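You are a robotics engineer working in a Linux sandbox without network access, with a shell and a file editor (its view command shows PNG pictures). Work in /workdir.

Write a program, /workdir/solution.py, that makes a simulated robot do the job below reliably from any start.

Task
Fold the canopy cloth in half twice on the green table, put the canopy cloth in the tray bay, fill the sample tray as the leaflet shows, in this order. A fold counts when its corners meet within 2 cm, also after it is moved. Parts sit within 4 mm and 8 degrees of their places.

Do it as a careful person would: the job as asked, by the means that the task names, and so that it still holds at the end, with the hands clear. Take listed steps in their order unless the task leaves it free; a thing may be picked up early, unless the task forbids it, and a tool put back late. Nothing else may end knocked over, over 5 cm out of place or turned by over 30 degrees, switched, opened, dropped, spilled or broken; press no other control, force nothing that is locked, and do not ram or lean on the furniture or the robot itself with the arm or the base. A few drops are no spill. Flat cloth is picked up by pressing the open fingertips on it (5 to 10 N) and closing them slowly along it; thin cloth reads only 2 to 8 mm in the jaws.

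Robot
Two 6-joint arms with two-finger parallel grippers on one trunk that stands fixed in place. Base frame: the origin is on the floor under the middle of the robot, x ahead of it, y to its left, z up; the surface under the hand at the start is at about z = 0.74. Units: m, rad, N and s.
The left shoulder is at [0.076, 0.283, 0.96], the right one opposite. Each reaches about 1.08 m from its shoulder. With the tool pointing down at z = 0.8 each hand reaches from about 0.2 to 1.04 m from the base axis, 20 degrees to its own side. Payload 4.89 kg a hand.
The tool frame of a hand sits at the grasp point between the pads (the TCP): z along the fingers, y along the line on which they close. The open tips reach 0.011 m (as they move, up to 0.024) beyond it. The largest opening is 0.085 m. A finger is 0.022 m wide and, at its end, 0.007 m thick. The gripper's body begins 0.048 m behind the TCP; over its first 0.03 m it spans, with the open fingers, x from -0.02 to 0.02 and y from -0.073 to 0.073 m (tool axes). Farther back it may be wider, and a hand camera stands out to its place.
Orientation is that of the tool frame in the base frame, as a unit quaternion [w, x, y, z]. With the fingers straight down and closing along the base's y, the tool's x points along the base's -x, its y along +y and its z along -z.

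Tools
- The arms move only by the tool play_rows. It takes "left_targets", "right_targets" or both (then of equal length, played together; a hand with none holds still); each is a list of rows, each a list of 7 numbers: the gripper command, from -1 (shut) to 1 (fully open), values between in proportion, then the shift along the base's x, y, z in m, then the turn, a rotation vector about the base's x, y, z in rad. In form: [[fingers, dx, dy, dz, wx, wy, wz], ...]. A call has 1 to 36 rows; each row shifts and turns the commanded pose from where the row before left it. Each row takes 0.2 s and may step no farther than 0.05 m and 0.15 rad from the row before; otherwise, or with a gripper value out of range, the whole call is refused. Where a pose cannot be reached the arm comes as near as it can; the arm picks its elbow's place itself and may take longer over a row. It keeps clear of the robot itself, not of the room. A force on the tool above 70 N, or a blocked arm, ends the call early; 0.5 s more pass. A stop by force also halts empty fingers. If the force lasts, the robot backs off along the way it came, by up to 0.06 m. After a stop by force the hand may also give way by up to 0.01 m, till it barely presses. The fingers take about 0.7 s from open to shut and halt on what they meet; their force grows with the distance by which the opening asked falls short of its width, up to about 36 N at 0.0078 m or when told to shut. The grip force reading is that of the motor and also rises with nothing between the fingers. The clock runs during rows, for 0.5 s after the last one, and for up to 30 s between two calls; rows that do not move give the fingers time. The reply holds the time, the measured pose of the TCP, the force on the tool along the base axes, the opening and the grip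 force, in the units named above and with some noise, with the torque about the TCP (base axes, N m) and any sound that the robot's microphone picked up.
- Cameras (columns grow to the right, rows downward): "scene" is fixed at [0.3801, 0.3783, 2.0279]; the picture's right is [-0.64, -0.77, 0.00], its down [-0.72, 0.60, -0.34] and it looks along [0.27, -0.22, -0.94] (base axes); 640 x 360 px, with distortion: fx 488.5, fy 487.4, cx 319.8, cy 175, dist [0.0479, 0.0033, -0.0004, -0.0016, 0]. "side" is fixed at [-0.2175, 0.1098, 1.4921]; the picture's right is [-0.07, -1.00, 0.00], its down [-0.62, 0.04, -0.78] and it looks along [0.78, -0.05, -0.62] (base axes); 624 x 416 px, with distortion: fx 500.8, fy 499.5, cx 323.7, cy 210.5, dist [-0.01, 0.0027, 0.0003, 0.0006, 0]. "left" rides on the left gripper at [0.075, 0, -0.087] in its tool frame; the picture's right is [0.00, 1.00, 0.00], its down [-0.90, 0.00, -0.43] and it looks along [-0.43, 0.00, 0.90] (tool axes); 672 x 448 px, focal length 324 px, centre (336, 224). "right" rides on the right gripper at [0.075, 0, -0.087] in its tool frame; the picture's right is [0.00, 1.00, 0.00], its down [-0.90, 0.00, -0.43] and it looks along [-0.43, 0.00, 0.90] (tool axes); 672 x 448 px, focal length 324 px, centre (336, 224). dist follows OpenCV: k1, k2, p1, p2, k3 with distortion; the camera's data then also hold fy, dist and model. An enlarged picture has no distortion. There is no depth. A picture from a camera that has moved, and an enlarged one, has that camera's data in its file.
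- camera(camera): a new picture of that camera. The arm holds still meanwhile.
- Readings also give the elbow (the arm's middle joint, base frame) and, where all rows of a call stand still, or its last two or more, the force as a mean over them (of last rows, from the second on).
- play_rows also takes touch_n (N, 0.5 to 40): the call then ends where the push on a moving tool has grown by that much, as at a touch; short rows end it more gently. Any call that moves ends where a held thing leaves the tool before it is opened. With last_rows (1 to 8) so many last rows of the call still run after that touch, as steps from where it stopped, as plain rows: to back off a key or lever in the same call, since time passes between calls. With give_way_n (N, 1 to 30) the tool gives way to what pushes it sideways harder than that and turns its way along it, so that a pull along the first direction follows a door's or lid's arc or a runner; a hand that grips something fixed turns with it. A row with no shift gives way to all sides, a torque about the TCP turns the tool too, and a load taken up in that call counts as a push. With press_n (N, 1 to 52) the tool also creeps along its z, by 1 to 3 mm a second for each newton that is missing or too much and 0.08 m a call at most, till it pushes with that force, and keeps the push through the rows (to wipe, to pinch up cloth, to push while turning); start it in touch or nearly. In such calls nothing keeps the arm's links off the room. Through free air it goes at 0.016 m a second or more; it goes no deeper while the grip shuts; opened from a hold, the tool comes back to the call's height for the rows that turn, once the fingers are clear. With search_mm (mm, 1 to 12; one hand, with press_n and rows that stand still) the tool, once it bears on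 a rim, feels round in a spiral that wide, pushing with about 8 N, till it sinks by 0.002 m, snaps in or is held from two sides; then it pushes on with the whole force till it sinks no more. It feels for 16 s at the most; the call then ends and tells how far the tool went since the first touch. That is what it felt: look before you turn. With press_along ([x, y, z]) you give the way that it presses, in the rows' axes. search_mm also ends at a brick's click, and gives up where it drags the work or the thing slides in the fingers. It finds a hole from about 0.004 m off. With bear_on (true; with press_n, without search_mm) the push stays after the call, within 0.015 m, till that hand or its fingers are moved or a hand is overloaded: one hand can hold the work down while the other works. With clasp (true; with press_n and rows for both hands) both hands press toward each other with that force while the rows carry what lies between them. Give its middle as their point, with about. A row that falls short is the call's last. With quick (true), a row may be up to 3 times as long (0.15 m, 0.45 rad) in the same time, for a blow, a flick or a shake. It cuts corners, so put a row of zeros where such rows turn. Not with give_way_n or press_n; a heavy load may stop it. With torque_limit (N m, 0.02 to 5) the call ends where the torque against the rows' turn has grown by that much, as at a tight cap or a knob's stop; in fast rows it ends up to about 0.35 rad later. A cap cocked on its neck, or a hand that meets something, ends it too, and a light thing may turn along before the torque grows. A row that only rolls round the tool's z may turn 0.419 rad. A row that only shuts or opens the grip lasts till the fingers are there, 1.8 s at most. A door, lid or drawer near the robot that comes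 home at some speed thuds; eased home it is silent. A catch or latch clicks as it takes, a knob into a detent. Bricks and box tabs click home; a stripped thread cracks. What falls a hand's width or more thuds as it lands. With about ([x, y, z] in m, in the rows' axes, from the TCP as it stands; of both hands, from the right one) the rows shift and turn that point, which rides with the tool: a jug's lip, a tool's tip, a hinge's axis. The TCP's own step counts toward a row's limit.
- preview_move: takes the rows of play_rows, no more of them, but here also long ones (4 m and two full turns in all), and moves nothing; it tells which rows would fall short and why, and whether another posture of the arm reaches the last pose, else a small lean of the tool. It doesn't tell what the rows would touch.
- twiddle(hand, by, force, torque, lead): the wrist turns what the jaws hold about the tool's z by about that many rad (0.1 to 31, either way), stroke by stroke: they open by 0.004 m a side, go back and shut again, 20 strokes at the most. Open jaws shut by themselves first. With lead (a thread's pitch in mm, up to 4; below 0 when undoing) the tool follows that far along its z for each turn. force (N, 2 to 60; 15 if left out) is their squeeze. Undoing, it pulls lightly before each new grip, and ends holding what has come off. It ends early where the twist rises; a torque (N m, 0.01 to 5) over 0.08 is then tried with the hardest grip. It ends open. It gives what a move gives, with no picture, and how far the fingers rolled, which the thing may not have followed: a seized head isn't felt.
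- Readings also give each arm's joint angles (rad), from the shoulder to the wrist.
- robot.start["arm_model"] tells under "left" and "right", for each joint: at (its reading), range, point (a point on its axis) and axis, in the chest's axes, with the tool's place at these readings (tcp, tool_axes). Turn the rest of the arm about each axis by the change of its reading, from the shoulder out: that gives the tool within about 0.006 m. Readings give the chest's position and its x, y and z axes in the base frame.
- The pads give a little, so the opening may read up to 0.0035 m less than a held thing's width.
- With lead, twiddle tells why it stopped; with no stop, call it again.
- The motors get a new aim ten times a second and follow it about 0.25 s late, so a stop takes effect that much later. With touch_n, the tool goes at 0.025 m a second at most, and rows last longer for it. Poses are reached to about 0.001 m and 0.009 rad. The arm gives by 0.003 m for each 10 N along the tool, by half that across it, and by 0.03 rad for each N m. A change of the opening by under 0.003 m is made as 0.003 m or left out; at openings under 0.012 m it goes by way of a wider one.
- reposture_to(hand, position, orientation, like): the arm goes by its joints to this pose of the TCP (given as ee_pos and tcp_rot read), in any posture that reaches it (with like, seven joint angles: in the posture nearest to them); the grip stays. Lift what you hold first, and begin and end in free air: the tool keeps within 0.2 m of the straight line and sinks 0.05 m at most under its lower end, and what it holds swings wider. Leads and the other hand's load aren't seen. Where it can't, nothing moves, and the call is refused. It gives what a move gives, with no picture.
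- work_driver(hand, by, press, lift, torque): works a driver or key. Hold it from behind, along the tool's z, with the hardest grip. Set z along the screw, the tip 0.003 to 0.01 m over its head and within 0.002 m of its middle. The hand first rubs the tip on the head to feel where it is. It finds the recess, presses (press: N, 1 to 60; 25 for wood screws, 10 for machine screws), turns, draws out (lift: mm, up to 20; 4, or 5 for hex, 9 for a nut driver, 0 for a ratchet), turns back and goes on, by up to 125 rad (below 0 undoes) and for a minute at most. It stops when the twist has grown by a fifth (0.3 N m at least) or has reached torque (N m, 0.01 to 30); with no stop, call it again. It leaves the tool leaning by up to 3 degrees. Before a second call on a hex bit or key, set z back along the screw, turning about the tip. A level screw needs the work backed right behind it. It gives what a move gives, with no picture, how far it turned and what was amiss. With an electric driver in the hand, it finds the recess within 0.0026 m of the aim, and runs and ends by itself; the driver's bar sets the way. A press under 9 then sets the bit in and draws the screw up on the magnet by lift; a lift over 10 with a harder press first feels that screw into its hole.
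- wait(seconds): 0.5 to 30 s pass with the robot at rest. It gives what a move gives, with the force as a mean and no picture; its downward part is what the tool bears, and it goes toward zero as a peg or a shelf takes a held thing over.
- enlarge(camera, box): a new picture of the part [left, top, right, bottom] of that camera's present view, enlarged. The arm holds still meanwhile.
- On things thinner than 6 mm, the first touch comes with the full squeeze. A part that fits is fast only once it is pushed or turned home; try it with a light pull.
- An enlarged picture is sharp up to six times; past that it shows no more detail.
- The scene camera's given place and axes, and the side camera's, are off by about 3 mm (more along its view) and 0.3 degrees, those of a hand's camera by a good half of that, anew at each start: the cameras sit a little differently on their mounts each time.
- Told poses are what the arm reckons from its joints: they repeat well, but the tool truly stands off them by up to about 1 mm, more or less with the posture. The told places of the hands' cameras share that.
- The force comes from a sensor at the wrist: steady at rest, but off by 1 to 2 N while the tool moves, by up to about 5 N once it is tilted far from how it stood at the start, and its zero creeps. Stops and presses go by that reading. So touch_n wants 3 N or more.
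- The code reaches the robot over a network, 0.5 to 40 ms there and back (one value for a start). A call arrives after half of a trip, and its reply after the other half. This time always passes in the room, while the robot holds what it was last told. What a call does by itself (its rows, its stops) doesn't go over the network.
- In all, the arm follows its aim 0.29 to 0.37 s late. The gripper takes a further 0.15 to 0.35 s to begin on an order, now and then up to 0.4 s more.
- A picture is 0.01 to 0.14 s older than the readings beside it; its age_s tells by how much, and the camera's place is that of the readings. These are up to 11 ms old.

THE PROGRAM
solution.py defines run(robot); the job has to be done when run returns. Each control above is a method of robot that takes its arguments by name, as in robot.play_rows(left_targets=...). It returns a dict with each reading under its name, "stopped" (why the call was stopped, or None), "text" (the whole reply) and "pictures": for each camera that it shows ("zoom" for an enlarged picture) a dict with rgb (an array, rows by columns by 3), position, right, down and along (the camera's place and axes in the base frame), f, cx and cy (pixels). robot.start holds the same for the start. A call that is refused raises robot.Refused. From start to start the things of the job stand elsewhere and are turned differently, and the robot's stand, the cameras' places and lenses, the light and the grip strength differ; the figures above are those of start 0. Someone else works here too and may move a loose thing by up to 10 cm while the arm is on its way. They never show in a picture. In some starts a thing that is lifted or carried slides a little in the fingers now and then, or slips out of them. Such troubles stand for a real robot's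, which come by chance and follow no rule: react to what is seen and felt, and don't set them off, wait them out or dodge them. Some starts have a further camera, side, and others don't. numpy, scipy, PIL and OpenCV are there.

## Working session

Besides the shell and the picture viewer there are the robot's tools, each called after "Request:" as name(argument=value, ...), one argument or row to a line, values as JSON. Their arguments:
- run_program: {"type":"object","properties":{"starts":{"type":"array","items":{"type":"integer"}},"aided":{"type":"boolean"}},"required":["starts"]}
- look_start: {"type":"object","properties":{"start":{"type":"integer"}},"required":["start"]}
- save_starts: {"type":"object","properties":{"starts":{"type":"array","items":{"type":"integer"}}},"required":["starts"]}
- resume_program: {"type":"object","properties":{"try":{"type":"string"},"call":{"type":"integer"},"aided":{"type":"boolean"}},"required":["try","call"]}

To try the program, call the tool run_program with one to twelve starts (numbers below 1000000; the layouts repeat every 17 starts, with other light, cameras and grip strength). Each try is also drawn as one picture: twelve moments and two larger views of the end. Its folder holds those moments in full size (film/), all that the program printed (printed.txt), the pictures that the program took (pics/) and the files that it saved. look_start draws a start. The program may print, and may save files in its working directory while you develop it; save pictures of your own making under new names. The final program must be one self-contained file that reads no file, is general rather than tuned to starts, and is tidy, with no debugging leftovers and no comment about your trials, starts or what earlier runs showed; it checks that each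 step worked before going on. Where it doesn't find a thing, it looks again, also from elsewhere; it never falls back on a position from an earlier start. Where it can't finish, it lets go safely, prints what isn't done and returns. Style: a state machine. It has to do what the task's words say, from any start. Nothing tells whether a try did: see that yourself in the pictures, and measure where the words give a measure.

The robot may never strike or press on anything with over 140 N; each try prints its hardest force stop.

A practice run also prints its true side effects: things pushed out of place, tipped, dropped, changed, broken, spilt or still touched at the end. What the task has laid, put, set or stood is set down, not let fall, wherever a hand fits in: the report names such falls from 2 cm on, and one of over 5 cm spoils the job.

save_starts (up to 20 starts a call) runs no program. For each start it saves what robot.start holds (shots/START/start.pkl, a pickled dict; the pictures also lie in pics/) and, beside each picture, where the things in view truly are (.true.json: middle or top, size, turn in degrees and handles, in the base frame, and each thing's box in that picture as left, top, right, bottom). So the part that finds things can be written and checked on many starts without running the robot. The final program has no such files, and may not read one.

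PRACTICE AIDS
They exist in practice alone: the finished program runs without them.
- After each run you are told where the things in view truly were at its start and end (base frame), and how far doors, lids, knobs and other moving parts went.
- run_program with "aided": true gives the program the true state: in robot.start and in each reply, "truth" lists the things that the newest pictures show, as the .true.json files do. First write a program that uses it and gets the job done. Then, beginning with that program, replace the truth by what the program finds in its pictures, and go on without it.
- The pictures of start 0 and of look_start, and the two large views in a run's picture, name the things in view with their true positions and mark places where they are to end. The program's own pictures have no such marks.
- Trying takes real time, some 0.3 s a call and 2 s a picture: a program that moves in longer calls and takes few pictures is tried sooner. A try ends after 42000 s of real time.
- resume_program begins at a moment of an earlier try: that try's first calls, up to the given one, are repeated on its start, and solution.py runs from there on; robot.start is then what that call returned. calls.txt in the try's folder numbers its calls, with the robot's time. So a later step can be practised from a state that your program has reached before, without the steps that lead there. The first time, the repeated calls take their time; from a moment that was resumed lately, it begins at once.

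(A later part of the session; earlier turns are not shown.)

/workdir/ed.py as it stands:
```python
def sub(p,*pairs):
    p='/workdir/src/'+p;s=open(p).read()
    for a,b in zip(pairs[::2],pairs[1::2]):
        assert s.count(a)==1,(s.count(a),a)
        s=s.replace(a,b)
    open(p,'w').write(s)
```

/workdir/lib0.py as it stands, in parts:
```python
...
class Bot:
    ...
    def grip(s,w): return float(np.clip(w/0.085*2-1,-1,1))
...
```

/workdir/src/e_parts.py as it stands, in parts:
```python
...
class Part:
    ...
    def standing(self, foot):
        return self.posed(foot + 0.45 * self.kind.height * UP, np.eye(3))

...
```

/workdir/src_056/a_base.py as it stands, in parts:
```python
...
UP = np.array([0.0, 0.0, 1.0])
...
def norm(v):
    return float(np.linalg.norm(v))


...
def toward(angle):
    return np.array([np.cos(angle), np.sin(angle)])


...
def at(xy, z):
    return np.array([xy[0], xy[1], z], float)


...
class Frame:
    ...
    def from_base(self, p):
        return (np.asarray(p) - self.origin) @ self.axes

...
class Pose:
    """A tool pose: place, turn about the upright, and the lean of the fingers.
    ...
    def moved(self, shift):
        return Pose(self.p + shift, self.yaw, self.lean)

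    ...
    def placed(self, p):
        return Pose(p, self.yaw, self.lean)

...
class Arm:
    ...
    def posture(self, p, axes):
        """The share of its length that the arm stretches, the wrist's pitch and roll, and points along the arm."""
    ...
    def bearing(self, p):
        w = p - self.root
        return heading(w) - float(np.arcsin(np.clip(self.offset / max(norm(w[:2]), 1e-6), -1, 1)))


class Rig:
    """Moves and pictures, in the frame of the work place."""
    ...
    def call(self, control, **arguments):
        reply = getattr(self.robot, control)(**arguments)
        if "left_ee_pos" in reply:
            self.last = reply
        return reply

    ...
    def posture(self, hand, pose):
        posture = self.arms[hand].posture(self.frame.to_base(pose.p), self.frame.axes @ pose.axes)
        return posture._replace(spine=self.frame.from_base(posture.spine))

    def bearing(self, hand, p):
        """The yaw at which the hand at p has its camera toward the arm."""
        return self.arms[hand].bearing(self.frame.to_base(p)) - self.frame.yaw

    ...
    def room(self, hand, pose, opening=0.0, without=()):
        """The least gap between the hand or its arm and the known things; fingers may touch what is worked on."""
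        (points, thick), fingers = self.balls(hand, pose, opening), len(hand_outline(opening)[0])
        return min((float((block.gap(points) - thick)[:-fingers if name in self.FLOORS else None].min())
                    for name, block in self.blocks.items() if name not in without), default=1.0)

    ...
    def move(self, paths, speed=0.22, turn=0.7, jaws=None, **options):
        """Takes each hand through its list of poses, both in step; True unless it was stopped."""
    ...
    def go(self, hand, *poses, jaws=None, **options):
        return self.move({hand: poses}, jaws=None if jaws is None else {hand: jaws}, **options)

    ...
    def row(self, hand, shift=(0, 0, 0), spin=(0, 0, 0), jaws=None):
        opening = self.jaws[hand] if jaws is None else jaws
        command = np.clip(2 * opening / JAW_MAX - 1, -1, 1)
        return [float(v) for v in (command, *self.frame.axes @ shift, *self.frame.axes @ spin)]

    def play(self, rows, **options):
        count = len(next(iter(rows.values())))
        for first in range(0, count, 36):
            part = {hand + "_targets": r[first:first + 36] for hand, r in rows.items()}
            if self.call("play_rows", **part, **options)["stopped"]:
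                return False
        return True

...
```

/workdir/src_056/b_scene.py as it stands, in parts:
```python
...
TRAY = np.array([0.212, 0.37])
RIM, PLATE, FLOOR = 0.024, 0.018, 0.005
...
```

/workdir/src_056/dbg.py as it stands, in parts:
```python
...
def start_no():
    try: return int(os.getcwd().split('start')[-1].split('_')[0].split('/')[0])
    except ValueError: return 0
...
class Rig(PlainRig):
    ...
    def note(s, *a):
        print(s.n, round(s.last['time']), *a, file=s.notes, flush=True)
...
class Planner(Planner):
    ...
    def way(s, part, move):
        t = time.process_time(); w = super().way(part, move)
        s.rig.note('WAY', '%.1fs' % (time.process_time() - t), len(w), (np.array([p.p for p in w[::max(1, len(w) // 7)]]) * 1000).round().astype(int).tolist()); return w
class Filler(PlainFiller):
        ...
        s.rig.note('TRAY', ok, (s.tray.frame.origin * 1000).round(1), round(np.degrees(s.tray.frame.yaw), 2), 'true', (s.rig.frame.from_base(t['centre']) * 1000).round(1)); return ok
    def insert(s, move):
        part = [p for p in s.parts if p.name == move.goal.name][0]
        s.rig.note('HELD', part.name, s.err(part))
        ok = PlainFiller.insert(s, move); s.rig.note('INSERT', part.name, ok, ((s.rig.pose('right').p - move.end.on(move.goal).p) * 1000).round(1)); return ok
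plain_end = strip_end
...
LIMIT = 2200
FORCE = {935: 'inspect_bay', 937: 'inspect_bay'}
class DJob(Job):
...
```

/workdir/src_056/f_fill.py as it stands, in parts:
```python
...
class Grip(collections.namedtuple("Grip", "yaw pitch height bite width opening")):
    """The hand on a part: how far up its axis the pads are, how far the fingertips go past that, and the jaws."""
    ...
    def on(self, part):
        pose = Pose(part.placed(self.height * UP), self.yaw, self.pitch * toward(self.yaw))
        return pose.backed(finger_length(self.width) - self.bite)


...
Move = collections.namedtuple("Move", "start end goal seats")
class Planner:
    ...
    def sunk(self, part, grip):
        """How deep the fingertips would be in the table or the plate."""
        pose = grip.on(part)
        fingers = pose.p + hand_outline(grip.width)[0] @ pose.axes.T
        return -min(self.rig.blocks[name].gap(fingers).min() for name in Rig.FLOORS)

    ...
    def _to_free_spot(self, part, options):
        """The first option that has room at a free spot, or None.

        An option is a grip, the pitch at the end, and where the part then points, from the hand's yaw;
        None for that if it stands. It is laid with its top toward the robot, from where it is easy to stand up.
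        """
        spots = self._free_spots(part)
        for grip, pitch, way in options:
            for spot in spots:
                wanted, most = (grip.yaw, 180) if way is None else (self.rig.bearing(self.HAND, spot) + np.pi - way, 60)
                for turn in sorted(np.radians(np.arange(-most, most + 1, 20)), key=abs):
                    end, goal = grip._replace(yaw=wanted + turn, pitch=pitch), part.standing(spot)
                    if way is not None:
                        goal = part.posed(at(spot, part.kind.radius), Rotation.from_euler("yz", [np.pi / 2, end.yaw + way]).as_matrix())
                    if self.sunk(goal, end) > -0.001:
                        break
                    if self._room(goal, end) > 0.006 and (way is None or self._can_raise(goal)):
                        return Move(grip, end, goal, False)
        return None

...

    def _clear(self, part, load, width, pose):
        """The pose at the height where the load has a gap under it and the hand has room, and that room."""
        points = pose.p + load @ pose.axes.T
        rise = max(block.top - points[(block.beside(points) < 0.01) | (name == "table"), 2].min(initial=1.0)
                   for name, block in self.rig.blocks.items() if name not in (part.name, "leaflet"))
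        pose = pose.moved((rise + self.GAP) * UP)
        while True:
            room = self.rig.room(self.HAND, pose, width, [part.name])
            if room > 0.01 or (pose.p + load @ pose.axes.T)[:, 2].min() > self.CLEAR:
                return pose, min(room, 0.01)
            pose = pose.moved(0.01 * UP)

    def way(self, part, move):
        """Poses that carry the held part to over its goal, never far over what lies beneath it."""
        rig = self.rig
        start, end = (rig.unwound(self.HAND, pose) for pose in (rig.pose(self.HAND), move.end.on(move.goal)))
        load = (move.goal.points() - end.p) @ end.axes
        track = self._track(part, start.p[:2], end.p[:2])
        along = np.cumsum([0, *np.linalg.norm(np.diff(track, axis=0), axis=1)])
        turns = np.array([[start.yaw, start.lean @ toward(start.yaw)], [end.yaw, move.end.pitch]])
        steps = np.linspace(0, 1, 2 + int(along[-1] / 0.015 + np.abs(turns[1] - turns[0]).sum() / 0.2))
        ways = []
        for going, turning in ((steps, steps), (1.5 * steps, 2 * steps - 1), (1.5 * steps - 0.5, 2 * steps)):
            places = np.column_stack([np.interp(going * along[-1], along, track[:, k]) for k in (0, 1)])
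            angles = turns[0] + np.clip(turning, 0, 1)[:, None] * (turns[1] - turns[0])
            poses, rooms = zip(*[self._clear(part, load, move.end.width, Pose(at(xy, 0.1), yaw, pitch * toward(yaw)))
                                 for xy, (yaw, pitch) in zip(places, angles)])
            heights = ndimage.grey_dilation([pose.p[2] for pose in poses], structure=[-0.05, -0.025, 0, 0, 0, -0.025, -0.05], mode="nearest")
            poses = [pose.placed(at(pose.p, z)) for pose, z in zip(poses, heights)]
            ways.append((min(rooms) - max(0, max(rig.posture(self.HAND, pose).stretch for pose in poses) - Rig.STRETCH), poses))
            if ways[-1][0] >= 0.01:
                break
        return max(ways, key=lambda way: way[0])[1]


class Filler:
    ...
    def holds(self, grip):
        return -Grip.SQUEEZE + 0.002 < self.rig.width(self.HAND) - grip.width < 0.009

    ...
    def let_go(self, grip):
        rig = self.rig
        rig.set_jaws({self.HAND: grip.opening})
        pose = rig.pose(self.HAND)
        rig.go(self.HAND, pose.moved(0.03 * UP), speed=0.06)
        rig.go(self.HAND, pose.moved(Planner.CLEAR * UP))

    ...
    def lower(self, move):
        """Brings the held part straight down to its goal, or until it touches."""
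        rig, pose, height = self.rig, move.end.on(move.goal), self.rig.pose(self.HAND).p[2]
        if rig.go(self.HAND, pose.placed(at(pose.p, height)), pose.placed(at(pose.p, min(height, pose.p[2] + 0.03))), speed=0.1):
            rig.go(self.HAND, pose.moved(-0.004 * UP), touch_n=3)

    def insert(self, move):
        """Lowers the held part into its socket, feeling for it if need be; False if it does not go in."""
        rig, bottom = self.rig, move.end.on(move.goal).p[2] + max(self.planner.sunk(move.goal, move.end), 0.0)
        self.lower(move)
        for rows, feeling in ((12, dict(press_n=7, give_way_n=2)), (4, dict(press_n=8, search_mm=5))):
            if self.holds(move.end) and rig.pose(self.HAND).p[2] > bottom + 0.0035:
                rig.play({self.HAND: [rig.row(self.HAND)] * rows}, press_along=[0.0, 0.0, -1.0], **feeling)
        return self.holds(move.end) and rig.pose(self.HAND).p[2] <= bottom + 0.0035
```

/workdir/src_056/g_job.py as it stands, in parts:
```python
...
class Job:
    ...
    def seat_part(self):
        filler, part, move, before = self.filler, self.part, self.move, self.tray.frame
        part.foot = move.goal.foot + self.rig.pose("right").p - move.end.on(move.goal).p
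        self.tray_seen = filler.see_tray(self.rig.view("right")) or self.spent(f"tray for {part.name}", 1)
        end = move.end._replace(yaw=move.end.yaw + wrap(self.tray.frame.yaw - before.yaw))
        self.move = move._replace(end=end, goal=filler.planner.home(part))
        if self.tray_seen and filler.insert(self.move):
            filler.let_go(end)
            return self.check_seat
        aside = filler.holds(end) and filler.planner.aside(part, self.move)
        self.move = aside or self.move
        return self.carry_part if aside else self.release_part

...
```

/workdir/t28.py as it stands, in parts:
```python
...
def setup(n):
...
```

View /workdir/tmp/b.png

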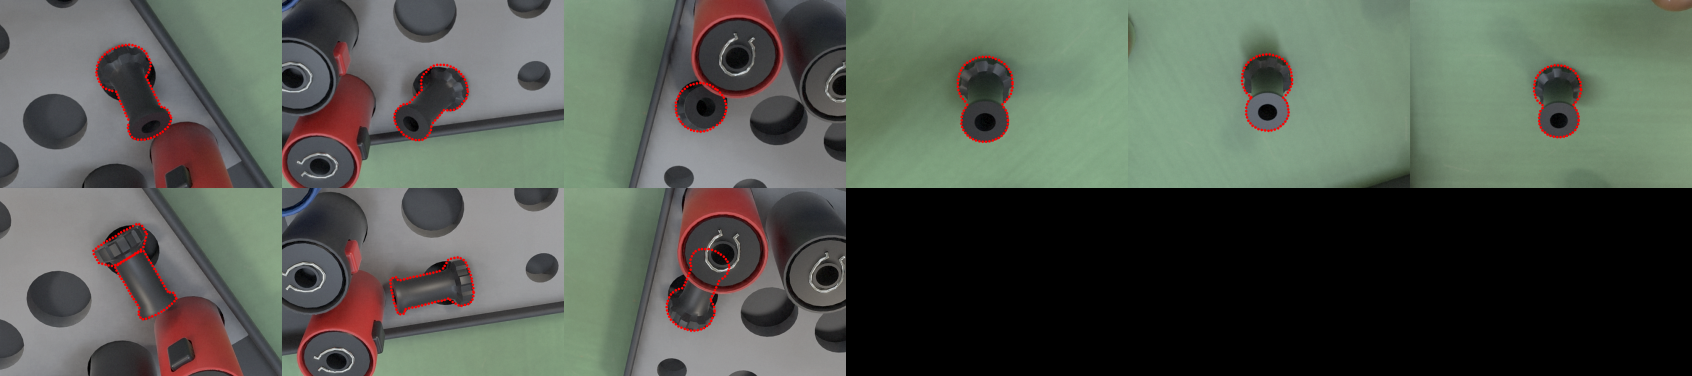

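```bash
cd /workdir; awk '/^class Rig/,0' src/a_base.py
```

```text
class Rig:
    """Moves and pictures, in the frame of the work place."""

    STRETCH = 0.978
    PITCH = 4.68
    ROLL = 2.9
    FLOORS = ("table", "plate")

    def __init__(self, robot):
        self.robot = robot
        self.last = robot.start
        self.arms = {hand: Arm(robot.start, hand) for hand in HANDS}
        self.jaws = {hand: JAW_MAX for hand in HANDS}
        self.frame = Frame([0, 0, 0], 0)
        self.mounts = {hand: np.zeros(6) for hand in HANDS}
        self.blocks = {}

    def call(self, control, **arguments):
        reply = getattr(self.robot, control)(**arguments)
        if "left_ee_pos" in reply:
            self.last = reply
        return reply

    def view(self, camera, box=None):
        """A new picture, or that part of it enlarged."""
        if box is None:
            picture = self.call("camera", camera=camera)["pictures"][camera]
        else:
            picture = self.call("enlarge", camera=camera, box=[int(round(v)) for v in box])["pictures"]["zoom"]
        view = View(picture, self.frame)
        if camera in HANDS:
            pose = self.pose(camera)
            fingers, body = hand_outline(self.width(camera))
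            for part in (fingers, body[body[:, 0] < 0.02]):
                for side in (-1, 1):
                    view.hide(pose.p + part[part[:, 1] * side >= 0] @ pose.axes.T)
            view = view.remounted(self.mounts[camera])
        return view

    def wait(self, seconds):
        self.call("wait", seconds=seconds)

    def width(self, hand):
        return self.last[hand + "_width"]

    def force(self, hand):
        return np.array(self.last[hand + "_contact_force"]) @ self.frame.axes

    def pose(self, hand):
        w, x, y, z = self.last[hand + "_tcp_rot"]
        rot = Rotation.from_euler("z", -self.frame.yaw) * Rotation.from_quat([x, y, z, w])
        return Pose.of(self.frame.from_base(self.last[hand + "_ee_pos"]), rot)

    def tip(self, hand):
        pose = self.pose(hand)
        return pose.p + finger_length(self.width(hand)) * pose.axes[:, 2]

    def posture(self, hand, pose):
        posture = self.arms[hand].posture(self.frame.to_base(pose.p), self.frame.axes @ pose.axes)
        return posture._replace(spine=self.frame.from_base(posture.spine))

    def bearing(self, hand, p):
        """The yaw at which the hand at p has its camera toward the arm."""
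        return self.arms[hand].bearing(self.frame.to_base(p)) - self.frame.yaw

    def reaches(self, hand, pose):
        posture = self.posture(hand, pose)
        return posture.stretch <= self.STRETCH and posture.pitch <= self.PITCH and abs(posture.roll) <= self.ROLL

    def balls(self, hand, pose, opening):
        """Middles and radii of balls that stand for the arm, the hand and, last, the fingers."""
        fingers, body = (pose.p + points @ pose.axes.T for points in hand_outline(opening))
        return np.vstack([self.posture(hand, pose).spine, body, fingers]), np.pad(Arm.THICK, (0, len(body) + len(fingers)))

    def room(self, hand, pose, opening=0.0, without=()):
        """The least gap between the hand or its arm and the known things; fingers may touch what is worked on."""
        (points, thick), fingers = self.balls(hand, pose, opening), len(hand_outline(opening)[0])
        return min((float((block.gap(points) - thick)[:-fingers if name in self.FLOORS else None].min())
                    for name, block in self.blocks.items() if name not in without), default=1.0)

    def room_along(self, hand, path):
        """The least room on the way from where the hand is through these poses."""
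        poses = [self.unwound(hand, pose) for pose in [self.pose(hand), *path]]
        return min(self.room(hand, a.blend(b, s), self.jaws[hand])
                   for a, b in zip(poses, poses[1:]) for s in np.linspace(0.1, 1, 10))

    def apart(self, poses, opening=0.0):
        """The least gap between the two arms at these poses."""
        (left, thick), (right, _) = (self.balls(hand, poses[hand], opening) for hand in HANDS)
        return float((np.linalg.norm(left[:, None] - right, axis=-1) - thick[:, None] - thick).min())

    def tipped(self, hand, tip, yaw, lean=(0.0, 0.0), way=None, opening=0.0, most=1.1):
        """The pose with the fingertips at tip that leans no farther along way than the reach needs, or None."""
        way = toward(self.bearing(hand, tip)) if way is None else way
        for more in np.arange(0.0, most, 0.04):
            pose = Pose(tip, yaw, np.asarray(lean) + more * way)
            pose = pose.moved(-finger_length(opening) * pose.axes[:, 2])
            if self.reaches(hand, pose):
                return pose
        return None

    def facing(self, hand, target, distance, yaw=None, sight=SIGHT, pitch=0.0):
        """The steepest pose from which the hand's camera has the target along sight, in the tool's axes."""
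        way = self.bearing(hand, target)
        yaw = way if yaw is None else yaw
        for lean in np.arange(0.0, 1.1, 0.05):
            pose = Pose(target, yaw, pitch * toward(yaw) + lean * toward(way))
            pose = pose.moved(-pose.axes @ (LENS + distance * sight))
            if self.reaches(hand, pose):
                break
        return pose

    def unwound(self, hand, pose):
        """The pose with its yaw counted the way that the wrist can roll."""
        bearing = self.bearing(hand, pose.p)
        return Pose(pose.p, bearing + wrap(pose.yaw - bearing), pose.lean)

    def move(self, paths, speed=0.22, turn=0.7, jaws=None, **options):
        """Takes each hand through its list of poses, both in step; True unless it was stopped."""
        for hand, opening in (jaws or {}).items():
            self.jaws[hand] = opening
        paths = {hand: [self.unwound(hand, pose) for pose in [self.pose(hand)] + list(path)]
                 for hand, path in paths.items()}
        legs = len(next(iter(paths.values()))) - 1
        spans = [max(max(norm(p[k + 1].p - p[k].p) / speed,
                         (abs(p[k + 1].yaw - p[k].yaw) + norm(p[k + 1].lean - p[k].lean)) / turn, 1e-6)
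                     for p in paths.values()) for k in range(legs)]
        ends = np.concatenate([[0], np.cumsum(spans)])
        count = int(np.ceil(ends[-1] / 0.2))
        pace = np.ones(count) if count < 3 else np.array([0.35, 0.75] + [1.0] * (count - 2) + [0.7, 0.3])
        marks = np.interp(np.cumsum(pace) / pace.sum() * ends[-1], ends, np.arange(legs + 1))
        rows = {}
        for hand, path in paths.items():
            poses = [path[0]]
            for mark in marks:
                k = min(int(mark), legs - 1)
                poses.append(path[k].blend(path[k + 1], mark - k))
            rows[hand] = [self.row(hand, b.p - a.p, (b.rot * a.rot.inv()).as_rotvec())
                          for a, b in zip(poses, poses[1:])]
        return self.play(rows, **options)

    def insist(self, paths, **options):
        """A move that goes on to its last poses if it was stopped only because something left a hand."""
        if not self.move(paths, **options) and "left the tool" in self.last["text"]:
            self.move({hand: path[-1:] for hand, path in paths.items()}, **options)

    def go(self, hand, *poses, jaws=None, **options):
        return self.move({hand: poses}, jaws=None if jaws is None else {hand: jaws}, **options)

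    def rest(self, hand):
        """A pose in which the hand is out of the other's way."""
        root = self.frame.from_base(self.arms[hand].root)[:2]
        p = at(root + 0.48 * unit([0.6 * OUTWARD[hand], -0.15] - root), 0.3)
        return self.tipped(hand, p, self.bearing(hand, p))

    def make_way(self, hand, pose, jaws=None):
        """Takes the hand to a pose in free air, and the other hand to its rest."""
        other = HANDS[hand == "left"]
        paths = {hand: [pose]}
        if norm(self.pose(other).p - self.rest(other).p) > 0.02:
            paths[other] = [self.rest(other)]
            if norm((self.pose(other).p - pose.p)[:2]) < 0.25:
                self.move({other: paths.pop(other)})
        return self.move(paths, jaws=None if jaws is None else {hand: jaws})

    def row(self, hand, shift=(0, 0, 0), spin=(0, 0, 0), jaws=None):
        opening = self.jaws[hand] if jaws is None else jaws
        command = np.clip(2 * opening / JAW_MAX - 1, -1, 1)
        return [float(v) for v in (command, *self.frame.axes @ shift, *self.frame.axes @ spin)]

    def play(self, rows, **options):
        count = len(next(iter(rows.values())))
        for first in range(0, count, 36):
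            part = {hand + "_targets": r[first:first + 36] for hand, r in rows.items()}
            if self.call("play_rows", **part, **options)["stopped"]:
                return False
        return True

    def set_jaws(self, jaws):
        self.jaws.update(jaws)
        self.play({hand: [self.row(hand)] for hand in jaws})
```

```bash
cd /workdir; cat > t63.py <<'EOF'
# tray jumps
import glob,re,sys,numpy as np
g=lambda t,k=0:np.array([float(x) for x in re.findall(r'\[(.*?)\]',t)[k].split()])
for f in sorted(glob.glob('runs/%s/notes.txt'%sys.argv[1])):
    last=None;st=[]
    for l in open(f):
        if ' STATE ' in l: st.append(l.split()[3])
        if ' TRAY True' in l or ' TRACK True' in l:
            p=g(l)
            if last is not None and np.linalg.norm(p-last[1])>3: print(f[14:17],last[0],l.split()[0],(p-last[1])[:2].round(),' '.join(st)[:150])
            last=(l.split()[0],p);st=[]
EOF
python t63.py '056_*'
```

```text
930 510 520 [4. 1.] count_part next_part sight_part pick_part carry_part seat_part
931 658 701 [-18.  -1.] survey next_part sight_part pick_part carry_part set_part_down next_part sight_part lose_track survey
931 854 864 [ 6. -3.] count_part next_part sight_part pick_part carry_part seat_part
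931 864 872 [-5.  2.] check_seat
932 383 393 [-4. -8.] check_seat
932 393 429 [-6. -1.] next_part examine_part pick_part carry_part set_part_down next_part examine_part pick_part carry_part seat_part
932 509 519 [-3. -1.] count_part next_part sight_part pick_part carry_part seat_part
932 519 527 [3. 1.] check_seat
933 363 384 [-1. -4.] carry_part set_part_down next_part sight_part pick_part carry_part seat_part
934 549 559 [ -2. -10.] check_seat
936 226 247 [-2. -5.] carry_part set_part_down next_part sight_part pick_part carry_part seat_part
937 839 860 [-1. -6.] carry_part set_part_down next_part sight_part pick_part carry_part seat_part
937 899 920 [-3. -6.] carry_part set_part_down next_part sight_part pick_part carry_part seat_part
939 878 888 [-3.  1.] count_part next_part sight_part pick_part carry_part seat_part
940 650 660 [-3. -2.] count_part next_part sight_part pick_part carry_part seat_part
```

```bash
cd /workdir; awk '$1>=656 && $1<=704' runs/056_start931/notes.txt | cut -c1-230 | grep -v STATE; cat shots/930/*scene.true.json 2>/dev/null | head -5
```

```text
656 1450 r [157. -83.  79.] F[-2.  1. -1.] w0.0 []
657 1453 r [ 220. -165.  245.] F[-1.  1. -1.] w84.9 []
658 1453 TRACK True [ 224.  -117.2    0. ] -0.51
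659 1455 r [230. -49. 244.] F[-1.  0. -1.] w84.9 []
660 1455 SNAP pat_in_bay-inspect_bay  area0.27 sides [147. 144. 146. 142.] flaws 
661 1456 r [230. -49. 244.] F[-2.  0. -1.] w84.9 []
662 1460 r [437.  23. 322.] F[-2.  0. -1.] w84.9 []
664 1461 r [445. -80. 343.] F[-1.  1. -0.] w84.9 []
666 1464 r [ 443. -290.  344.] F[-1.  1. -1.] w84.9 []
667 1464 SURVEY red handle [390.6 159.9  39. ]; black handle [ 483.5 -181.7   39. ]; blue handle [ 392.  -100.9   39. ]; yellow handle [425.5   6.   39. ]; black runner [525.7 -21.7  22.5]; white runner [ 375.6 -301.3   22.5]; bro
667 1464 PLAN red handle 0.4s [ 5.105 -0.76   0.067  0.012  0.04   0.05 ] [ 5.489 -0.76 ] seat tilt0
668 1469 r [424.  79. 159.] F[-2. -0. -2.] w49.9 []
670 1469 SIGHT red handle True 0.79 [389.4 159.1  39. ] turn96 [389. 159.   0.]
670 1469 PLAN red handle 0.3s [ 5.079 -0.76   0.067  0.012  0.04   0.05 ] [ 4.73 -0.76] [ 0.04 -0.17  0.  ] tilt0
671 1472 r [386. 166. 159.] F[-2.  0. -2.] w49.9 []
672 1473 r [386. 166.  98.] F[-3.  0. -2.] w49.9 []
673 1475 r [388. 166.  59.] F[-3.  0. -1.] w49.9 ['touch_n']
674 1477 r [387. 167.  58.] F[-2.  0. -1.] w40.3 []
674 1477 PICK red handle True w40.3
674 1477 WAY 0.3s 72 [[393, 152, 95], [373, 68, 95], [353, -17, 119], [350, -103, 173], [308, -151, 119], [221, -160, 113], [135, -168, 119], [49, -176, 95]]
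675 1478 r [387. 167.  77.] F[-2.  1. -3.] w40.3 []
676 1482 r [344.  11. 102.] F[-1.  2. -0.] w40.3 []
676 1482   ! right hand out of reach, approached as far as the arm can: row 19 (row 19: joint 3 at its end (1 is at the shoulder); short by 0.006 m and 0.087 rad)
677 1483 r [344.   0.  80.] F[-2.  2. -0.] w40.3 []
677 1483   ! right hand out of reach, approached as far as the arm can: row 2 (row 2: joint 3 at its end (1 is at the shoulder); short by 0.007 m and 0.087 rad)
678 1484 r [343.  -2.  80.] F[-2.  2. -0.] w40.3 []
678 1484   ! right hand out of reach, approached as far as the arm can: row 1 (row 1: joint 3 at its end (1 is at the shoulder); short by 0.007 m and 0.07 rad)
679 1492 r [  85. -139.   78.] F[-2.  1. -2.] w40.0 []
680 1494 r [  41. -162.   80.] F[-3.  0. -2.] w40.0 []
681 1496 r [  40. -162.   60.] F[-3.  1. -1.] w40.0 ['touch_n']
682 1497 r [  40. -162.   61.] F[-2.  0. -2.] w49.6 []
683 1499 r [  40. -163.   90.] F[-3.  0. -3.] w49.6 []
684 1500 r [  40. -162.  161.] F[-3. -0. -2.] w49.6 []
684 1500 PLAN red handle 0.2s [4.762 0.    0.067 0.012 0.04  0.05 ] [4.704 0.   ] seat tilt0
685 1503 r [  39. -171.  155.] F[-1.  1. -0.] w49.6 []
687 1503 SIGHT red handle False 0.15 [  36.4 -171.    39. ] [  36. -171.    0.]
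688 1504 r [  39. -171.  155.] F[-1.  1. -0.] w49.6 []
689 1512 r [416.  11. 313.] F[-3.  0. -1.] w85.3 []
690 1513 r [437.  22. 322.] F[-3. -0. -1.] w85.3 []
692 1515 r [444. -81. 344.] F[-2.  1. -1.] w85.3 []
694 1517 r [ 444. -290.  344.] F[-2.  1. -1.] w85.3 []
696 1523 r [ 207. -249.  344.] F[-1.  1. -1.] w85.3 []
698 1525 r [ 217. -100.  340.] F[-2.  1. -1.] w85.3 []
700 1527 r [   1. -215.  339.] F[-2.  1. -0.] w85.3 []
701 1527 TRAY True [ 206.  -118.4    0. ] 3.8 true [ 104.7 -939.3 -740. ]
701 1527 SURVEY red handle [  39.1 -183.3   39. ]; black handle [ 483.3 -181.3   39. ]; blue handle [ 392.2 -100.7   39. ]; yellow handle [426.1   5.9  39. ]; black runner [525.3 -21.5  22.5]; white runner [ 375.7 -300.9   22.5]; 
702 1536 r [ -12. -185.  175.] F[-2.  1. -0.] w85.3 []
```

```bash
cd /workdir; awk '/^Posture/,/^class Block/' src/a_base.py | head -60; for f in runs/05[256]_*/notes.txt; do awk -v f=${f:5:12} '/STATE/{s=$4} /  ! /{ if ($0 !~ /first touch|push|touch|sank|pressed|press/) {t=$0; sub(/^[0-9]+ [0-9]+ +! /,"",t); gsub(/[0-9.]+/,"#",t); print s": "substr(t,1,130)}}' $f; done | sort | uniq -c | sort -rn | head -30
```

```text
Posture = collections.namedtuple("Posture", "stretch pitch roll spine")


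class Arm:
    """What one arm can reach, from the robot's own model of it."""

    THICK = np.array([0.07] * 7 + [0.06, 0.06, 0.05])

    def __init__(self, start, hand):
        model = start["arm_model"][hand]
        point = np.array(model["point"]) + start["chest position"]
        tcp = np.array(model["tcp"]) + start["chest position"]
        across = np.array(model["axis"][1])
        self.root = at(point[0], point[1][2])
        self.upper = norm(np.cross(point[3] - point[1], across))
        self.fore = norm(np.cross(point[4] - point[3], across))
        self.offset = float((point[5] - point[0]) @ across)
        self.wrist = float((point[6] - point[5]) @ np.cross(across, UP))
        self.tool = norm(np.cross(tcp - point[5], model["axis"][5]))

    def posture(self, p, axes):
        """The share of its length that the arm stretches, the wrist's pitch and roll, and points along the arm."""
        x, _, z = axes.T
        head = p - self.tool * z
        bearing = self.bearing(head)
        ahead = at(toward(bearing), 0)
        outward = unit(np.cross(z, np.cross(UP, ahead)))
        wrist = head - self.wrist * outward
        far, high = (wrist - self.root) @ ahead, wrist[2] - self.root[2]
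        span = np.hypot(far, high)
        rise = np.arctan2(high, far) + np.arccos(np.clip(
            (self.upper ** 2 + span ** 2 - self.fore ** 2) / (2 * self.upper * span), -1, 1))
        elbow = self.root + self.upper * (np.cos(rise) * ahead + np.sin(rise) * UP)
        end = self.root + far * ahead + high * UP
        spine = np.vstack([np.linspace(elbow, end, 6), (end + wrist) / 2, wrist, wrist - 0.03 * outward, head])
        roll = np.arctan2(np.cross(-x, outward) @ z, -x @ outward)
        pitch = heading([(end - elbow)[2], (end - elbow) @ ahead]) % (2 * np.pi) + heading([outward @ ahead, outward[2]])
        return Posture(float(span / (self.upper + self.fore)), pitch, float(roll), spine)

    def bearing(self, p):
        w = p - self.root
        return heading(w) - float(np.arcsin(np.clip(self.offset / max(norm(w[:2]), 1e-6), -1, 1)))


class Rig:
    """Moves and pictures, in the frame of the work place."""

    STRETCH = 0.978
    PITCH = 4.68
    ROLL = 2.9
    FLOORS = ("table", "plate")

    def __init__(self, robot):
        self.robot = robot
        self.last = robot.start
        self.arms = {hand: Arm(robot.start, hand) for hand in HANDS}
        self.jaws = {hand: JAW_MAX for hand in HANDS}
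        self.frame = Frame([0, 0, 0], 0)
        self.mounts = {hand: np.zeros(6) for hand in HANDS}
        self.blocks = {}
     57 smooth: stopped in row # (left hand): the held thing left the tool; the commanded pose is now the measured one
      8 carry_part: stopped in row # (right hand): the held thing left the tool; the commanded pose is now the measured one
      7 spread: stopped in row # (left hand): the held thing left the tool; the commanded pose is now the measured one
      3 spread: stopped in row # (right hand): the held thing left the tool; the commanded pose is now the measured one
      3 carry_part: right hand out of reach, approached as far as the arm can: row # (row #: joint # at its end (# is at the shoulder); short by # m a
      2 square_up: left hand out of reach, approached as far as the arm can: row # (row #: joint # at its end (# is at the shoulder); short by # m an
      2 set_part_down: right hand out of reach, approached as far as the arm can: row # (row #: the arm would meet the robot's body; short by # m and # r
```

```bash
cd /workdir; grep -h -B3 -A2 "out of reach" runs/05[25]_*/notes.txt | cut -c1-220; grep -l "out of reach" runs/05[25]_*/notes.txt; cat fake3.py | head -70; cat t28.py | head -30
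```

```text
277 592 r [  32. -238.    7.] F[0. 0. 1.] w36.0 ['touch_n']
278 593 r [  31. -238.    7.] F[3. 0. 8.] w36.3 ['press_n', 'press_along', 'bear_on']
279 596 l [-164.  -66.    0.] F[ 1. -0.  5.] w36.0 ['press_n', 'press_along']
279 596   ! left hand out of reach, approached as far as the arm can: row 12 (row 12: joint 3 at its end (1 is at the shoulder); short by 0.0 m and 0.0 rad)
280 598 l [-165.  -65.  117.] F[-0.  1. -1.] w35.7 r [  32. -238.  120.] F[ 0.  0. -2.] w36.0 []
280 598 STATE inspect_flat 
--
1112 2332 STATE set_part_down 
1113 2333 r [ 495. -187.   35.] F[ 0.  2. -1.] w34.4 []
1114 2334 r [ 495. -187.   22.] F[ 0.  3. -0.] w34.4 ['touch_n']
1114 2334   ! right hand out of reach, approached as far as the arm can: row 1 (row 1: the arm would meet the robot's body; short by 0.015 m and 0.0 rad)
1115 2336 r [ 495. -187.   23.] F[ 0.  2. -0.] w49.1 []
1116 2337 r [ 496. -188.   52.] F[ 1.  1. -1.] w49.1 []
--
1152 2403 STATE set_part_down 
1153 2404 r [ 494. -188.   36.] F[-0.  2. -0.] w34.4 []
1154 2405 r [ 494. -188.   22.] F[1. 3. 0.] w34.4 ['touch_n']
1154 2405   ! right hand out of reach, approached as far as the arm can: row 1 (row 1: the arm would meet the robot's body; short by 0.016 m and 0.0 rad)
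1155 2407 r [ 494. -189.   23.] F[ 0.  3. -0.] w49.1 []
1156 2408 r [ 495. -189.   53.] F[ 0.  2. -1.] w49.1 []
runs/052_start821/notes.txt
runs/055_start919/notes.txt
# dry run of the parts phase with a crude render: python3 fake3.py START
from fake import *
g={};exec(compile(open('/workdir/solution.py').read(),'solution.py','exec'),g)
os.makedirs('/workdir/tmp/f'+sys.argv[1],exist_ok=True);os.chdir('/workdir/tmp/f'+sys.argv[1])
RGB=dict(red=(170,30,35),black=(25,25,28),blue=(25,55,150),yellow=(190,160,20),white=(200,200,200),brown=(95,58,40),pink=(220,130,175),gold=(110,90,15),silver=(170,170,170),teal=(20,120,130))
for n in map(int,sys.argv[1:]):
    F=g['Frame'](*table(n));TF=g['Frame']([.225,-.118,0],0);TT={k.replace(' sample',''):t for k,t in start_truth(n).items()}
    PP=[g['Part'](*p) for p in g['LEAFLET']]
    for p in PP: p.foot=g['at'](F.from_base(TT[p.name]['centre']),0);p.axes=R.from_euler('z',np.radians(TT[p.name]['yaw'])-F.yaw).as_matrix()
    for k in eval(os.environ.get('LIE','[]')): q=PP[k].posed(g['at'](PP[k].foot,PP[k].kind.radius),R.from_euler('yz',[np.pi/2,k*2.1+n]).as_matrix());PP[k].take_pose(q)
    held=[None]
    def render(d):
        v=g['View'](d,F);u=np.stack(np.meshgrid(np.arange(672),np.arange(448)),-1);ins=g['inside'];P=v.ground(u);im=np.zeros((448,672,3),np.uint8)+70
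        im[ins(P,(1.2,.68))]=(110,150,105);im[ins(P,(.42,.3),(.05,.26))]=220
        Q=TF.from_base(v.ground(u,.018));im[ins(Q,(.212,.37))]=(60,63,72);im[ins(Q,(.2,.182),(0,-.0875))]=130
        im[ins(Q,(.0966,.0118),(0,-.1709))]=210
        for c,r in g['SOCKETS']: im[np.linalg.norm(Q[...,:2]-c,axis=-1)<r]=50
        for p in sorted(PP,key=lambda p:-np.linalg.norm(p.foot-v.eye)):
            if ((p.points()-v.eye)@v.axes[2]).min()<.02: continue
            for piece in p.kind.pieces:
                cv2.fillConvexPoly(im,cv2.convexHull((np.clip(v.pixel(p.placed(piece)),-9999,9999)*16).astype(np.int32)),RGB[p.colour],cv2.LINE_AA,4)
            if p.kind.period==2*np.pi and (v.eye-p.placed([0,0,.078]))@p.axes[:,2]>0:
                C=g['CLIP'];W=np.vstack([C[::-1]*[1,-1],C]);cv2.polylines(im,[(np.clip(v.pixel(p.placed(np.c_[W,np.full(len(W),.077)])),-9999,9999)*16).astype(np.int32)],False,(255,255,255),max(1,int(v.focal[0]/300)),cv2.LINE_AA,4)
        return cv2.GaussianBlur(im,(0,0),.7)
    fk=Fake(n,render);fk.st['left_width']=fk.st['right_width']=.085
    old=fk.play_rows
    def pr(**k):
        a=J.rig.pose('right');t=k.pop('touch_n',None)
        r=old(**k)
        if J.rig.frame.yaw and 'right_targets' in k:
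            J.rig.last=r;tip=J.rig.tip('right');w=fk.st['right_width'];b=J.rig.pose('right');h=held[0]
            if h: M=b.axes@a.axes.T;h.foot=b.p+M@(h.foot-a.p);h.axes=M@h.axes
            if h and w>h.kind.width: h.foot[2]+=max(0,(.005 if J.move.seats else 0)-h.points()[:,2].min());held[0]=None
            for p in PP:
                if not held[0] and np.linalg.norm(p.middle()-tip)<.03 and w<p.kind.width-.005: held[0]=p
            if held[0]: fk.st['right_width']=r['right_width']=held[0].kind.width-.002
            if not J.rig.reaches('right',b): print('   unreachable',J.now,b.p,np.array(J.rig.posture('right',b)[:3]))
        return r
    fk.play_rows=pr
    J=g['DJob'](fk);print('start',n);J.run(stop=('inspect_flat',));L=eval(os.environ.get('LIE','[]'));P=J.filler.parts;P[:]=[P[k] for k in L]+[p for k,p in enumerate(P) if k not in L];nx=J.next_part;J.next_part=lambda:J.finish if L and sum(p.seated for p in P)>=len(L) else nx();J.next_part.__name__='next_part';J.run(J.survey);print(round(fk.st['time']),'s',J.rig.n,'calls')
# planner feasibility for toppled parts, no rendering: python3 t28.py layouts
from fake import *
import time
g=load_src('a_base.py','b_scene.py','e_parts.py','f_fill.py');globals().update({k:v for k,v in g.items() if k[0]!='_'})
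def setup(n):
    rig=Rig(Fake(n,None));F=rig.frame=Frame(*table(n));F.yaw=wrap(F.yaw+np.pi*(F.origin[:2]@left_of(toward(F.yaw))<0));F=rig.frame=Frame(F.origin,F.yaw)
    TT={k.replace(' sample',''):t for k,t in start_truth(n).items()};tr=Tray();tr.frame=Frame([.225,-.118,0],0)
    import pdata
    fs=[f for k in (n,n+17) for d in glob.glob('runs/02[0129]_start%d'%k) for f in sorted(glob.glob(d+'/view_*_left.pkl'))[1:2]]
    t=TT.get('leaflet');L=None
    if t: L=Leaflet(Frame(at(F.from_base(t['centre'])-[0,.0965,0],0),np.radians(t['yaw'])-F.yaw))
    elif fs: v=pdata.loadv(fs[0])[0];v.__class__=View;L=Leaflet.search(v)
    else: L=Leaflet.search(View(rig.robot.start['pictures']['scene'],F))
    if not L: print('no leaflet');L=Leaflet(Frame([.08,.1,0],0))
    rig.blocks={'table':Block((0,0),TABLE,0.),'leaflet':L}
    f=Filler(rig,tr)
    for p in f.parts: p.foot=at(F.from_base(TT[p.name]['centre']),0);p.turn=np.radians(TT[p.name]['yaw'])-F.yaw if p.kind.period else None
    f.note_places();return rig,f
def loadv(*a): pass
if __name__=='__main__':
  for n in map(int,sys.argv[2:]):
    rig,f=setup(n);rng=np.random.default_rng(n);out=[];t0=time.time()
    for p in f.parts:
        s=''
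        if sys.argv[1]=='lie':
            while 1:
                xy=p.foot[:2]+rng.random()*(f.planner.home(p).foot-p.foot)[:2]+rng.normal(0,.02,2);z=PLATE*(f.tray.block().beside(at(xy,0))<0)
                q=p.posed(at(xy,p.kind.radius+z),Rotation.from_euler('yz',[np.pi/2,rng.uniform(0,7)]).as_matrix())
                if min(b.gap(q.points()).min() for k,b in rig.blocks.items() if k!=p.name)>-.001 and inside(xy,TABLE-.02): break
            p.take_pose(q);s='(%d,%d)'%tuple(xy*1000)
```

```bash
cd /workdir; cat > t64.py <<'EOF'
from t28 import *
rig,f=setup(13);p=f.parts[0];print(p.foot,rig.frame.from_base(rig.arms['right'].root))
gs=Grip(5.079,-.76,.067,.012,.04,.05);m=Move(gs,gs._replace(yaw=4.73),p.standing(np.array([.04,-.17,0])),False)
rig.pose=lambda h:gs.on(p)
w=f.planner.way(p,m)
for q in w[::3]: print((q.p*1000).round(),round(q.yaw,2),np.round(rig.posture('right',q)[:3],3))
print(rig.robot.start['arm_model']['right']['range'])
EOF
python t64.py; sed -n 30,60p t28.py
```

```text
[0.39  0.161 0.   ] [ 0.53 -0.88  0.22]
[393. 154.  95.] -1.2 [ 0.974  2.538 -2.82 ]
[389. 129.  95.] -0.95 [ 0.957  2.506 -2.575]
[386. 103. 133.] -0.7 [ 0.952  2.314 -2.293]
[383.  78. 108.] -0.45 [ 0.954  2.113 -1.97 ]
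[379.  53.  95.] -0.2 [ 0.968  1.813 -1.622]
[376.  27.  95.] 0.05 [ 0.992  1.421 -1.285]
[372.   2.  95.] 0.3 [ 1.02   1.075 -0.987]
[369. -24.  95.] 0.55 [ 1.046  0.917 -0.737]
[365. -49. 148.] 0.8 [ 1.074  0.748 -0.53 ]
[359. -74. 173.] 1.05 [ 1.09   0.649 -0.352]
[354. -99. 173.] 1.3 [ 1.089  0.607 -0.194]
[ 349. -124.  173.] 1.55 [ 1.077  0.586 -0.046]
[ 337. -142.  119.] 1.8 [1.052 0.648 0.092]
[ 312. -145.  119.] 2.06 [1.051 0.669 0.225]
[ 286. -148.  119.] 2.31 [1.043 0.709 0.366]
[ 261. -151.  113.] 2.56 [1.024 0.778 0.523]
[ 235. -154.  113.] 2.81 [0.999 0.913 0.701]
[ 210. -157.  113.] 3.06 [0.967 1.263 0.909]
[ 184. -160.  113.] 3.31 [0.929 1.555 1.154]
[ 159. -163.  113.] 3.56 [0.891 1.864 1.435]
[ 133. -166.  119.] 3.81 [0.855 2.167 1.74 ]
[ 108. -169.  119.] 4.06 [0.825 2.456 2.046]
[  83. -172.  119.] 4.31 [0.802 2.695 2.33 ]
[  57. -175.   95.] 4.56 [0.784 2.91  2.584]
[[-2.96706, 2.96706], [-1.65806, 1.95477], [0.0, 0.0], [0.03491, 2.86234], [-1.15192, 4.76475], [-2.96706, 2.96706], [-3.05433, 3.05433]]
            p.take_pose(q);s='(%d,%d)'%tuple(xy*1000)
        for k in range(5):
            m=f.planner.move(p)
            if m is None: s+='X';break
            a=m.start.on(p);fk=rig.robot;b=rig.frame.to_base(a.p);x,y,z,w=(Rotation.from_euler('z',rig.frame.yaw)*a.rot).as_quat();rig.last=dict(rig.last,right_ee_pos=b,right_tcp_rot=[w,x,y,z])
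            way=f.planner.way(p,m);rm=min(rig.room('right',q,m.end.width,[p.name]) for q in way);st=max(rig.posture('right',q).stretch for q in way)
            s+=('S%s'%('%.1f'%m.start.pitch if m.start.pitch else '') if m.seats else 'E' if m.start.width==p.kind.height else 'L' if m.goal.tilt()>1 else 'A' if p.upright() else 'U')+('[r%d]'%(rm*1000) if rm<.005 else '')+('[s%.2f]'%st if st>.985 else '')
            if m.seats: break
            p.take_pose(m.goal);p.turn=rng.uniform(0,7) if p.kind.period else None
        p.seated=True;f.note_places();out.append(s if sys.argv[1]!='lie' or 'X' in s or '[' in s else s.split(')')[1])
    print(n,'%.0fs'%(time.time()-t0),' '.join(out),flush=True)
```

```bash
cd /workdir; python - <<'EOF'
from ed import sub
sub('a_base.py','''            if self.call("play_rows", **part, **options)["stopped"]:
                return False
''','''            reply = self.call("play_rows", **part, **options)
            if reply["stopped"] or "out of reach" in reply["text"]:
                return False
''')
sub('f_fill.py','''    def _clear(self, part, load, width, pose):
        """The pose at the height where the load has a gap under it and the hand has room, and that room."""
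''','''    def _within_reach(self, pose):
        """The pose, leaning outward as far as the arm's length calls for."""
        outward = toward(self.rig.bearing(self.HAND, pose.p))
        poses = (Pose(pose.p, pose.yaw, pose.lean + more * outward) for more in np.arange(0.0, 1.5, 0.04))
        return next((pose for pose in poses if self.rig.posture(self.HAND, pose).stretch <= Rig.STRETCH + 0.005), pose)

    def _clear(self, part, load, width, pose):
        """The pose at the height where the load has a gap under it and the hand has room, and that room."""
''','''        ways = []
        for going, turning in ((steps, steps), (1.5 * steps, 2 * steps - 1), (1.5 * steps - 0.5, 2 * steps)):''',
'''        ways, top = [], min(start.p[2], end.p[2]) + self.CLEAR
        for going, turning in ((steps, steps), (1.5 * steps, 2 * steps - 1), (1.5 * steps - 0.5, 2 * steps)):''',
'''            poses, rooms = zip(*[self._clear(part, load, move.end.width, Pose(at(xy, 0.1), yaw, pitch * toward(yaw)))
                                 for xy, (yaw, pitch) in zip(places, angles)])
''','''            plain = [Pose(at(xy, top), yaw, pitch * toward(yaw)) for xy, (yaw, pitch) in zip(places, angles)]
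            poses, rooms = zip(*[self._clear(part, load, move.end.width, self._within_reach(pose)) for pose in plain])
''','''            ways.append((min(rooms) - max(0, max(rig.posture(self.HAND, pose).stretch for pose in poses) - Rig.STRETCH), poses))
''','''            ways.append((min(rooms) - 0.005 * max(norm(a.lean - b.lean) for a, b in zip(poses, plain)), poses))
''','''                wanted, most = (grip.yaw, 180) if way is None else (self.rig.bearing(self.HAND, spot) + np.pi - way, 60)
                for turn in sorted(np.radians(np.arange(-most, most + 1, 20)), key=abs):
                    end, goal = grip._replace(yaw=wanted + turn, pitch=pitch), part.standing(spot)
''','''                roll, most = (grip.yaw - self.rig.bearing(self.HAND, part.foot), 180) if way is None else (np.pi - way, 60)
                for turn in sorted(np.radians(np.arange(-most, most + 1, 20)), key=abs):
                    end, goal = grip._replace(yaw=self.rig.bearing(self.HAND, spot) + roll + turn, pitch=pitch), part.standing(spot)
''','''    def insert(self, move):
        """Lowers the held part into its socket, feeling for it if need be; False if it does not go in."""
        rig, bottom = self.rig, move.end.on(move.goal).p[2] + max(self.planner.sunk(move.goal, move.end), 0.0)
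        self.lower(move)
        for rows, feeling in ((12, dict(press_n=7, give_way_n=2)), (4, dict(press_n=8, search_mm=5))):
            if self.holds(move.end) and rig.pose(self.HAND).p[2] > bottom + 0.0035:
                rig.play({self.HAND: [rig.row(self.HAND)] * rows}, press_along=[0.0, 0.0, -1.0], **feeling)
        return self.holds(move.end) and rig.pose(self.HAND).p[2] <= bottom + 0.0035
''','''    def insert(self, move, spacing):
        """Lowers the held part into its socket; False if it does not go in.

        A part that is rubbed along the rim tips in the jaws, so it is lifted and tried at places so far apart instead.
        """
        rig, seat = self.rig, move.end.on(move.goal)
        entered = seat.p[2] + max(self.planner.sunk(move.goal, move.end) + 0.003, (PLATE - FLOOR) / 2)
        shifts = [ring * spacing * toward(2 * np.pi * k / count) for ring, count in ((1, 5), (2, 9)) for k in range(count)]
        self.lower(move)
        for shift in [None, *shifts]:
            pose = rig.pose(self.HAND)
            if pose.p[2] <= entered or not self.holds(move.end):
                break
            if shift is not None:
                rig.go(self.HAND, pose.moved(0.005 * UP), seat.placed(at(seat.p[:2] + shift, pose.p[2] + 0.005)), speed=0.015)
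            rig.play({self.HAND: [rig.row(self.HAND)] * 12}, press_along=[0.0, 0.0, -1.0], press_n=7, give_way_n=2)
        return self.holds(move.end) and rig.pose(self.HAND).p[2] <= entered
''')
sub('g_job.py','''        if self.tray_seen and filler.insert(self.move):
            filler.let_go(end)
            return self.check_seat
''','''        if self.tray_seen and filler.insert(self.move, 0.0017 if self.tries[f"insert {part.name}"] % 2 else 0.001):
            filler.let_go(end)
            return self.check_seat
        self.tries[f"insert {part.name}"] += 1
''')
sub('dbg.py','def insert(s, move):','def insert(s, move, *a):','PlainFiller.insert(s, move)','PlainFiller.insert(s, move, *a)',"FORCE = {935: 'inspect_bay', 937: 'inspect_bay'}","FORCE = {}")
EOF
python t64.py | head -26 | awk 'NR%2==0'; python t28.py up 0 2 4 5 6 13 12; python t28.py lie 0 2 5 6; cat src/x_parts.py src/x_drop.py
```

```text
[393. 154.  95.] -1.2 [ 0.974  2.538 -2.82 ]
[386. 103. 133.] -0.7 [ 0.952  2.314 -2.293]
[379.  53.  95.] -0.2 [ 0.968  1.812 -1.622]
[372.   2.  97.] 0.3 [ 0.957  1.614 -1.051]
[365. -49. 118.] 0.8 [ 0.966  1.369 -0.584]
[354. -99. 176.] 1.3 [ 0.983  1.115 -0.215]
[ 337. -142.  123.] 1.8 [0.959 1.224 0.101]
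[ 286. -148.  118.] 2.31 [0.959 1.266 0.396]
[ 235. -154.  115.] 2.81 [0.963 1.268 0.724]
[ 184. -160.  113.] 3.31 [0.929 1.555 1.154]
[ 133. -166.  119.] 3.81 [0.855 2.167 1.74 ]
[  83. -172.  119.] 4.31 [0.802 2.695 2.33 ]
[[-2.96706, 2.96706], [-1.65806, 1.95477], [0.0, 0.0], [0.03491, 2.86234], [-1.15192, 4.76475], [-2.96706, 2.96706], [-3.05433, 3.05433]]
0 5s S S S S S S S S S S S S
2 5s S0.2 AS S0.3 S S S S S S S S S
4 5s S AS S S S0.3 S S S S0.4 S S S
5 6s S-0.2 S S S S0.2 S S S S0.2 S S S
6 6s S S0.2 AS S S S S S0.3 S S S AS
13 5s AS S S S0.1 S S S S0.4 S S S S
12 5s S S AS S0.2 S S S S S S S S
0 10s US LUS LUS EUS EUS LUS US US US US US LUS
2 11s US LUS EUS US LUS LUS US LUS LUS LUS LUS LUS
5 10s LUS0.2 US US US LUS0.2 US LUS LUS US0.2 US US US
6 9s LUS LUS (460,179)X EUS LUS EUS US US US US LUS US
def run(robot):
    J = DJob(robot); J.run(stop=('inspect_flat',))
    C = J.rig.frame.from_base(J.rig.T['canopy cloth']['corners'])[:, :2]
    J.rig.blocks['cloth'] = Block((C.min(0) + C.max(0)) / 2, np.ptp(C, axis=0) + 0.02, 0.04)
    init = Tints.__init__
    Tints.__init__ = lambda s, view, tray, things=(): init(s, view, tray, list(things) + [J.rig.blocks['cloth']])
    practise(J)
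    J.run(J.survey)
def practise(J): pass
def practise(J):
    if start_no() < 100: return
    F = J.filler; rig = J.rig; n = start_no(); rng = np.random.default_rng(n); carry = F.carry; done = set()
    pick = [rng.integers(4), 4 + rng.integers(2), 6 + rng.integers(2), 8 + rng.integers(2), 10 + rng.integers(2)]
    F.parts[:] = [F.parts[k] for k in pick] + [p for k, p in enumerate(F.parts) if k not in pick]
    def dropping(part, move):
        if part.name in done: return carry(part, move)
        done.add(part.name); first, *way = F.planner.way(part, move); way = way[:max(1, int(len(way) * rng.uniform(0.35, 1.0)))]
        rig.go('right', first, speed=0.12); rig.go('right', *way, speed=0.12); p = rig.pose('right')
        for _ in range(20):
            q = Pose(p.p + 0.01 * UP, p.yaw, rng.choice([-1, 1]) * rng.uniform(0.3, 0.9) * toward(p.yaw))
            if rig.reaches('right', q) and rig.room('right', q, 0.05, [part.name]) > 0.005: rig.go('right', q); break
        rig.set_jaws({'right': part.kind.width + 0.02}); return False
    F.carry = dropping
    nxt = J.next_part
    def next_part(): return J.finish if sum(p.seated for p in F.parts) >= 5 else nxt()
    J.next_part = next_part
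```

```bash
cd /workdir; sed -i 's/self.planner.sunk(move.goal, move.end) + 0.003,/self.planner.sunk(move.goal, move.end) + 0.0035,/' src/f_fill.py; cat > src/x_bias.py <<'EOF'
def practise(J):
    F = J.filler; rng = np.random.default_rng(start_no()); insert = F.insert
    def biased(move, *a):
        b = rng.uniform(0.0008, 0.0022) * toward(rng.uniform(0, 7)); J.rig.note('BIAS', b * 1000)
        return insert(move._replace(goal=move.goal.standing(move.goal.foot + at(b, 0))), *a)
    F.insert = biased
EOF
./build.sh a_base.py b_scene.py c_sheet.py d_cloth.py e_parts.py f_fill.py g_job.py dbg.py && timeout 500 python fake3.py 13 | tail -5 | cut -c1-300; ./build.sh a_base.py b_scene.py c_sheet.py d_cloth.py e_parts.py f_fill.py g_job.py dbg.py x_parts.py x_bias.py
```

```text
start 13

survey .pA.pS|.pS|.pS|.pS|.pS|.pS|.pS|.pS|.pSA survey .pS|.pS|.pS|.pS| finish
Stopped, as None. Not done: fold the cloth in half twice; put the cloth in the tray bay.
282 s 297 calls
```

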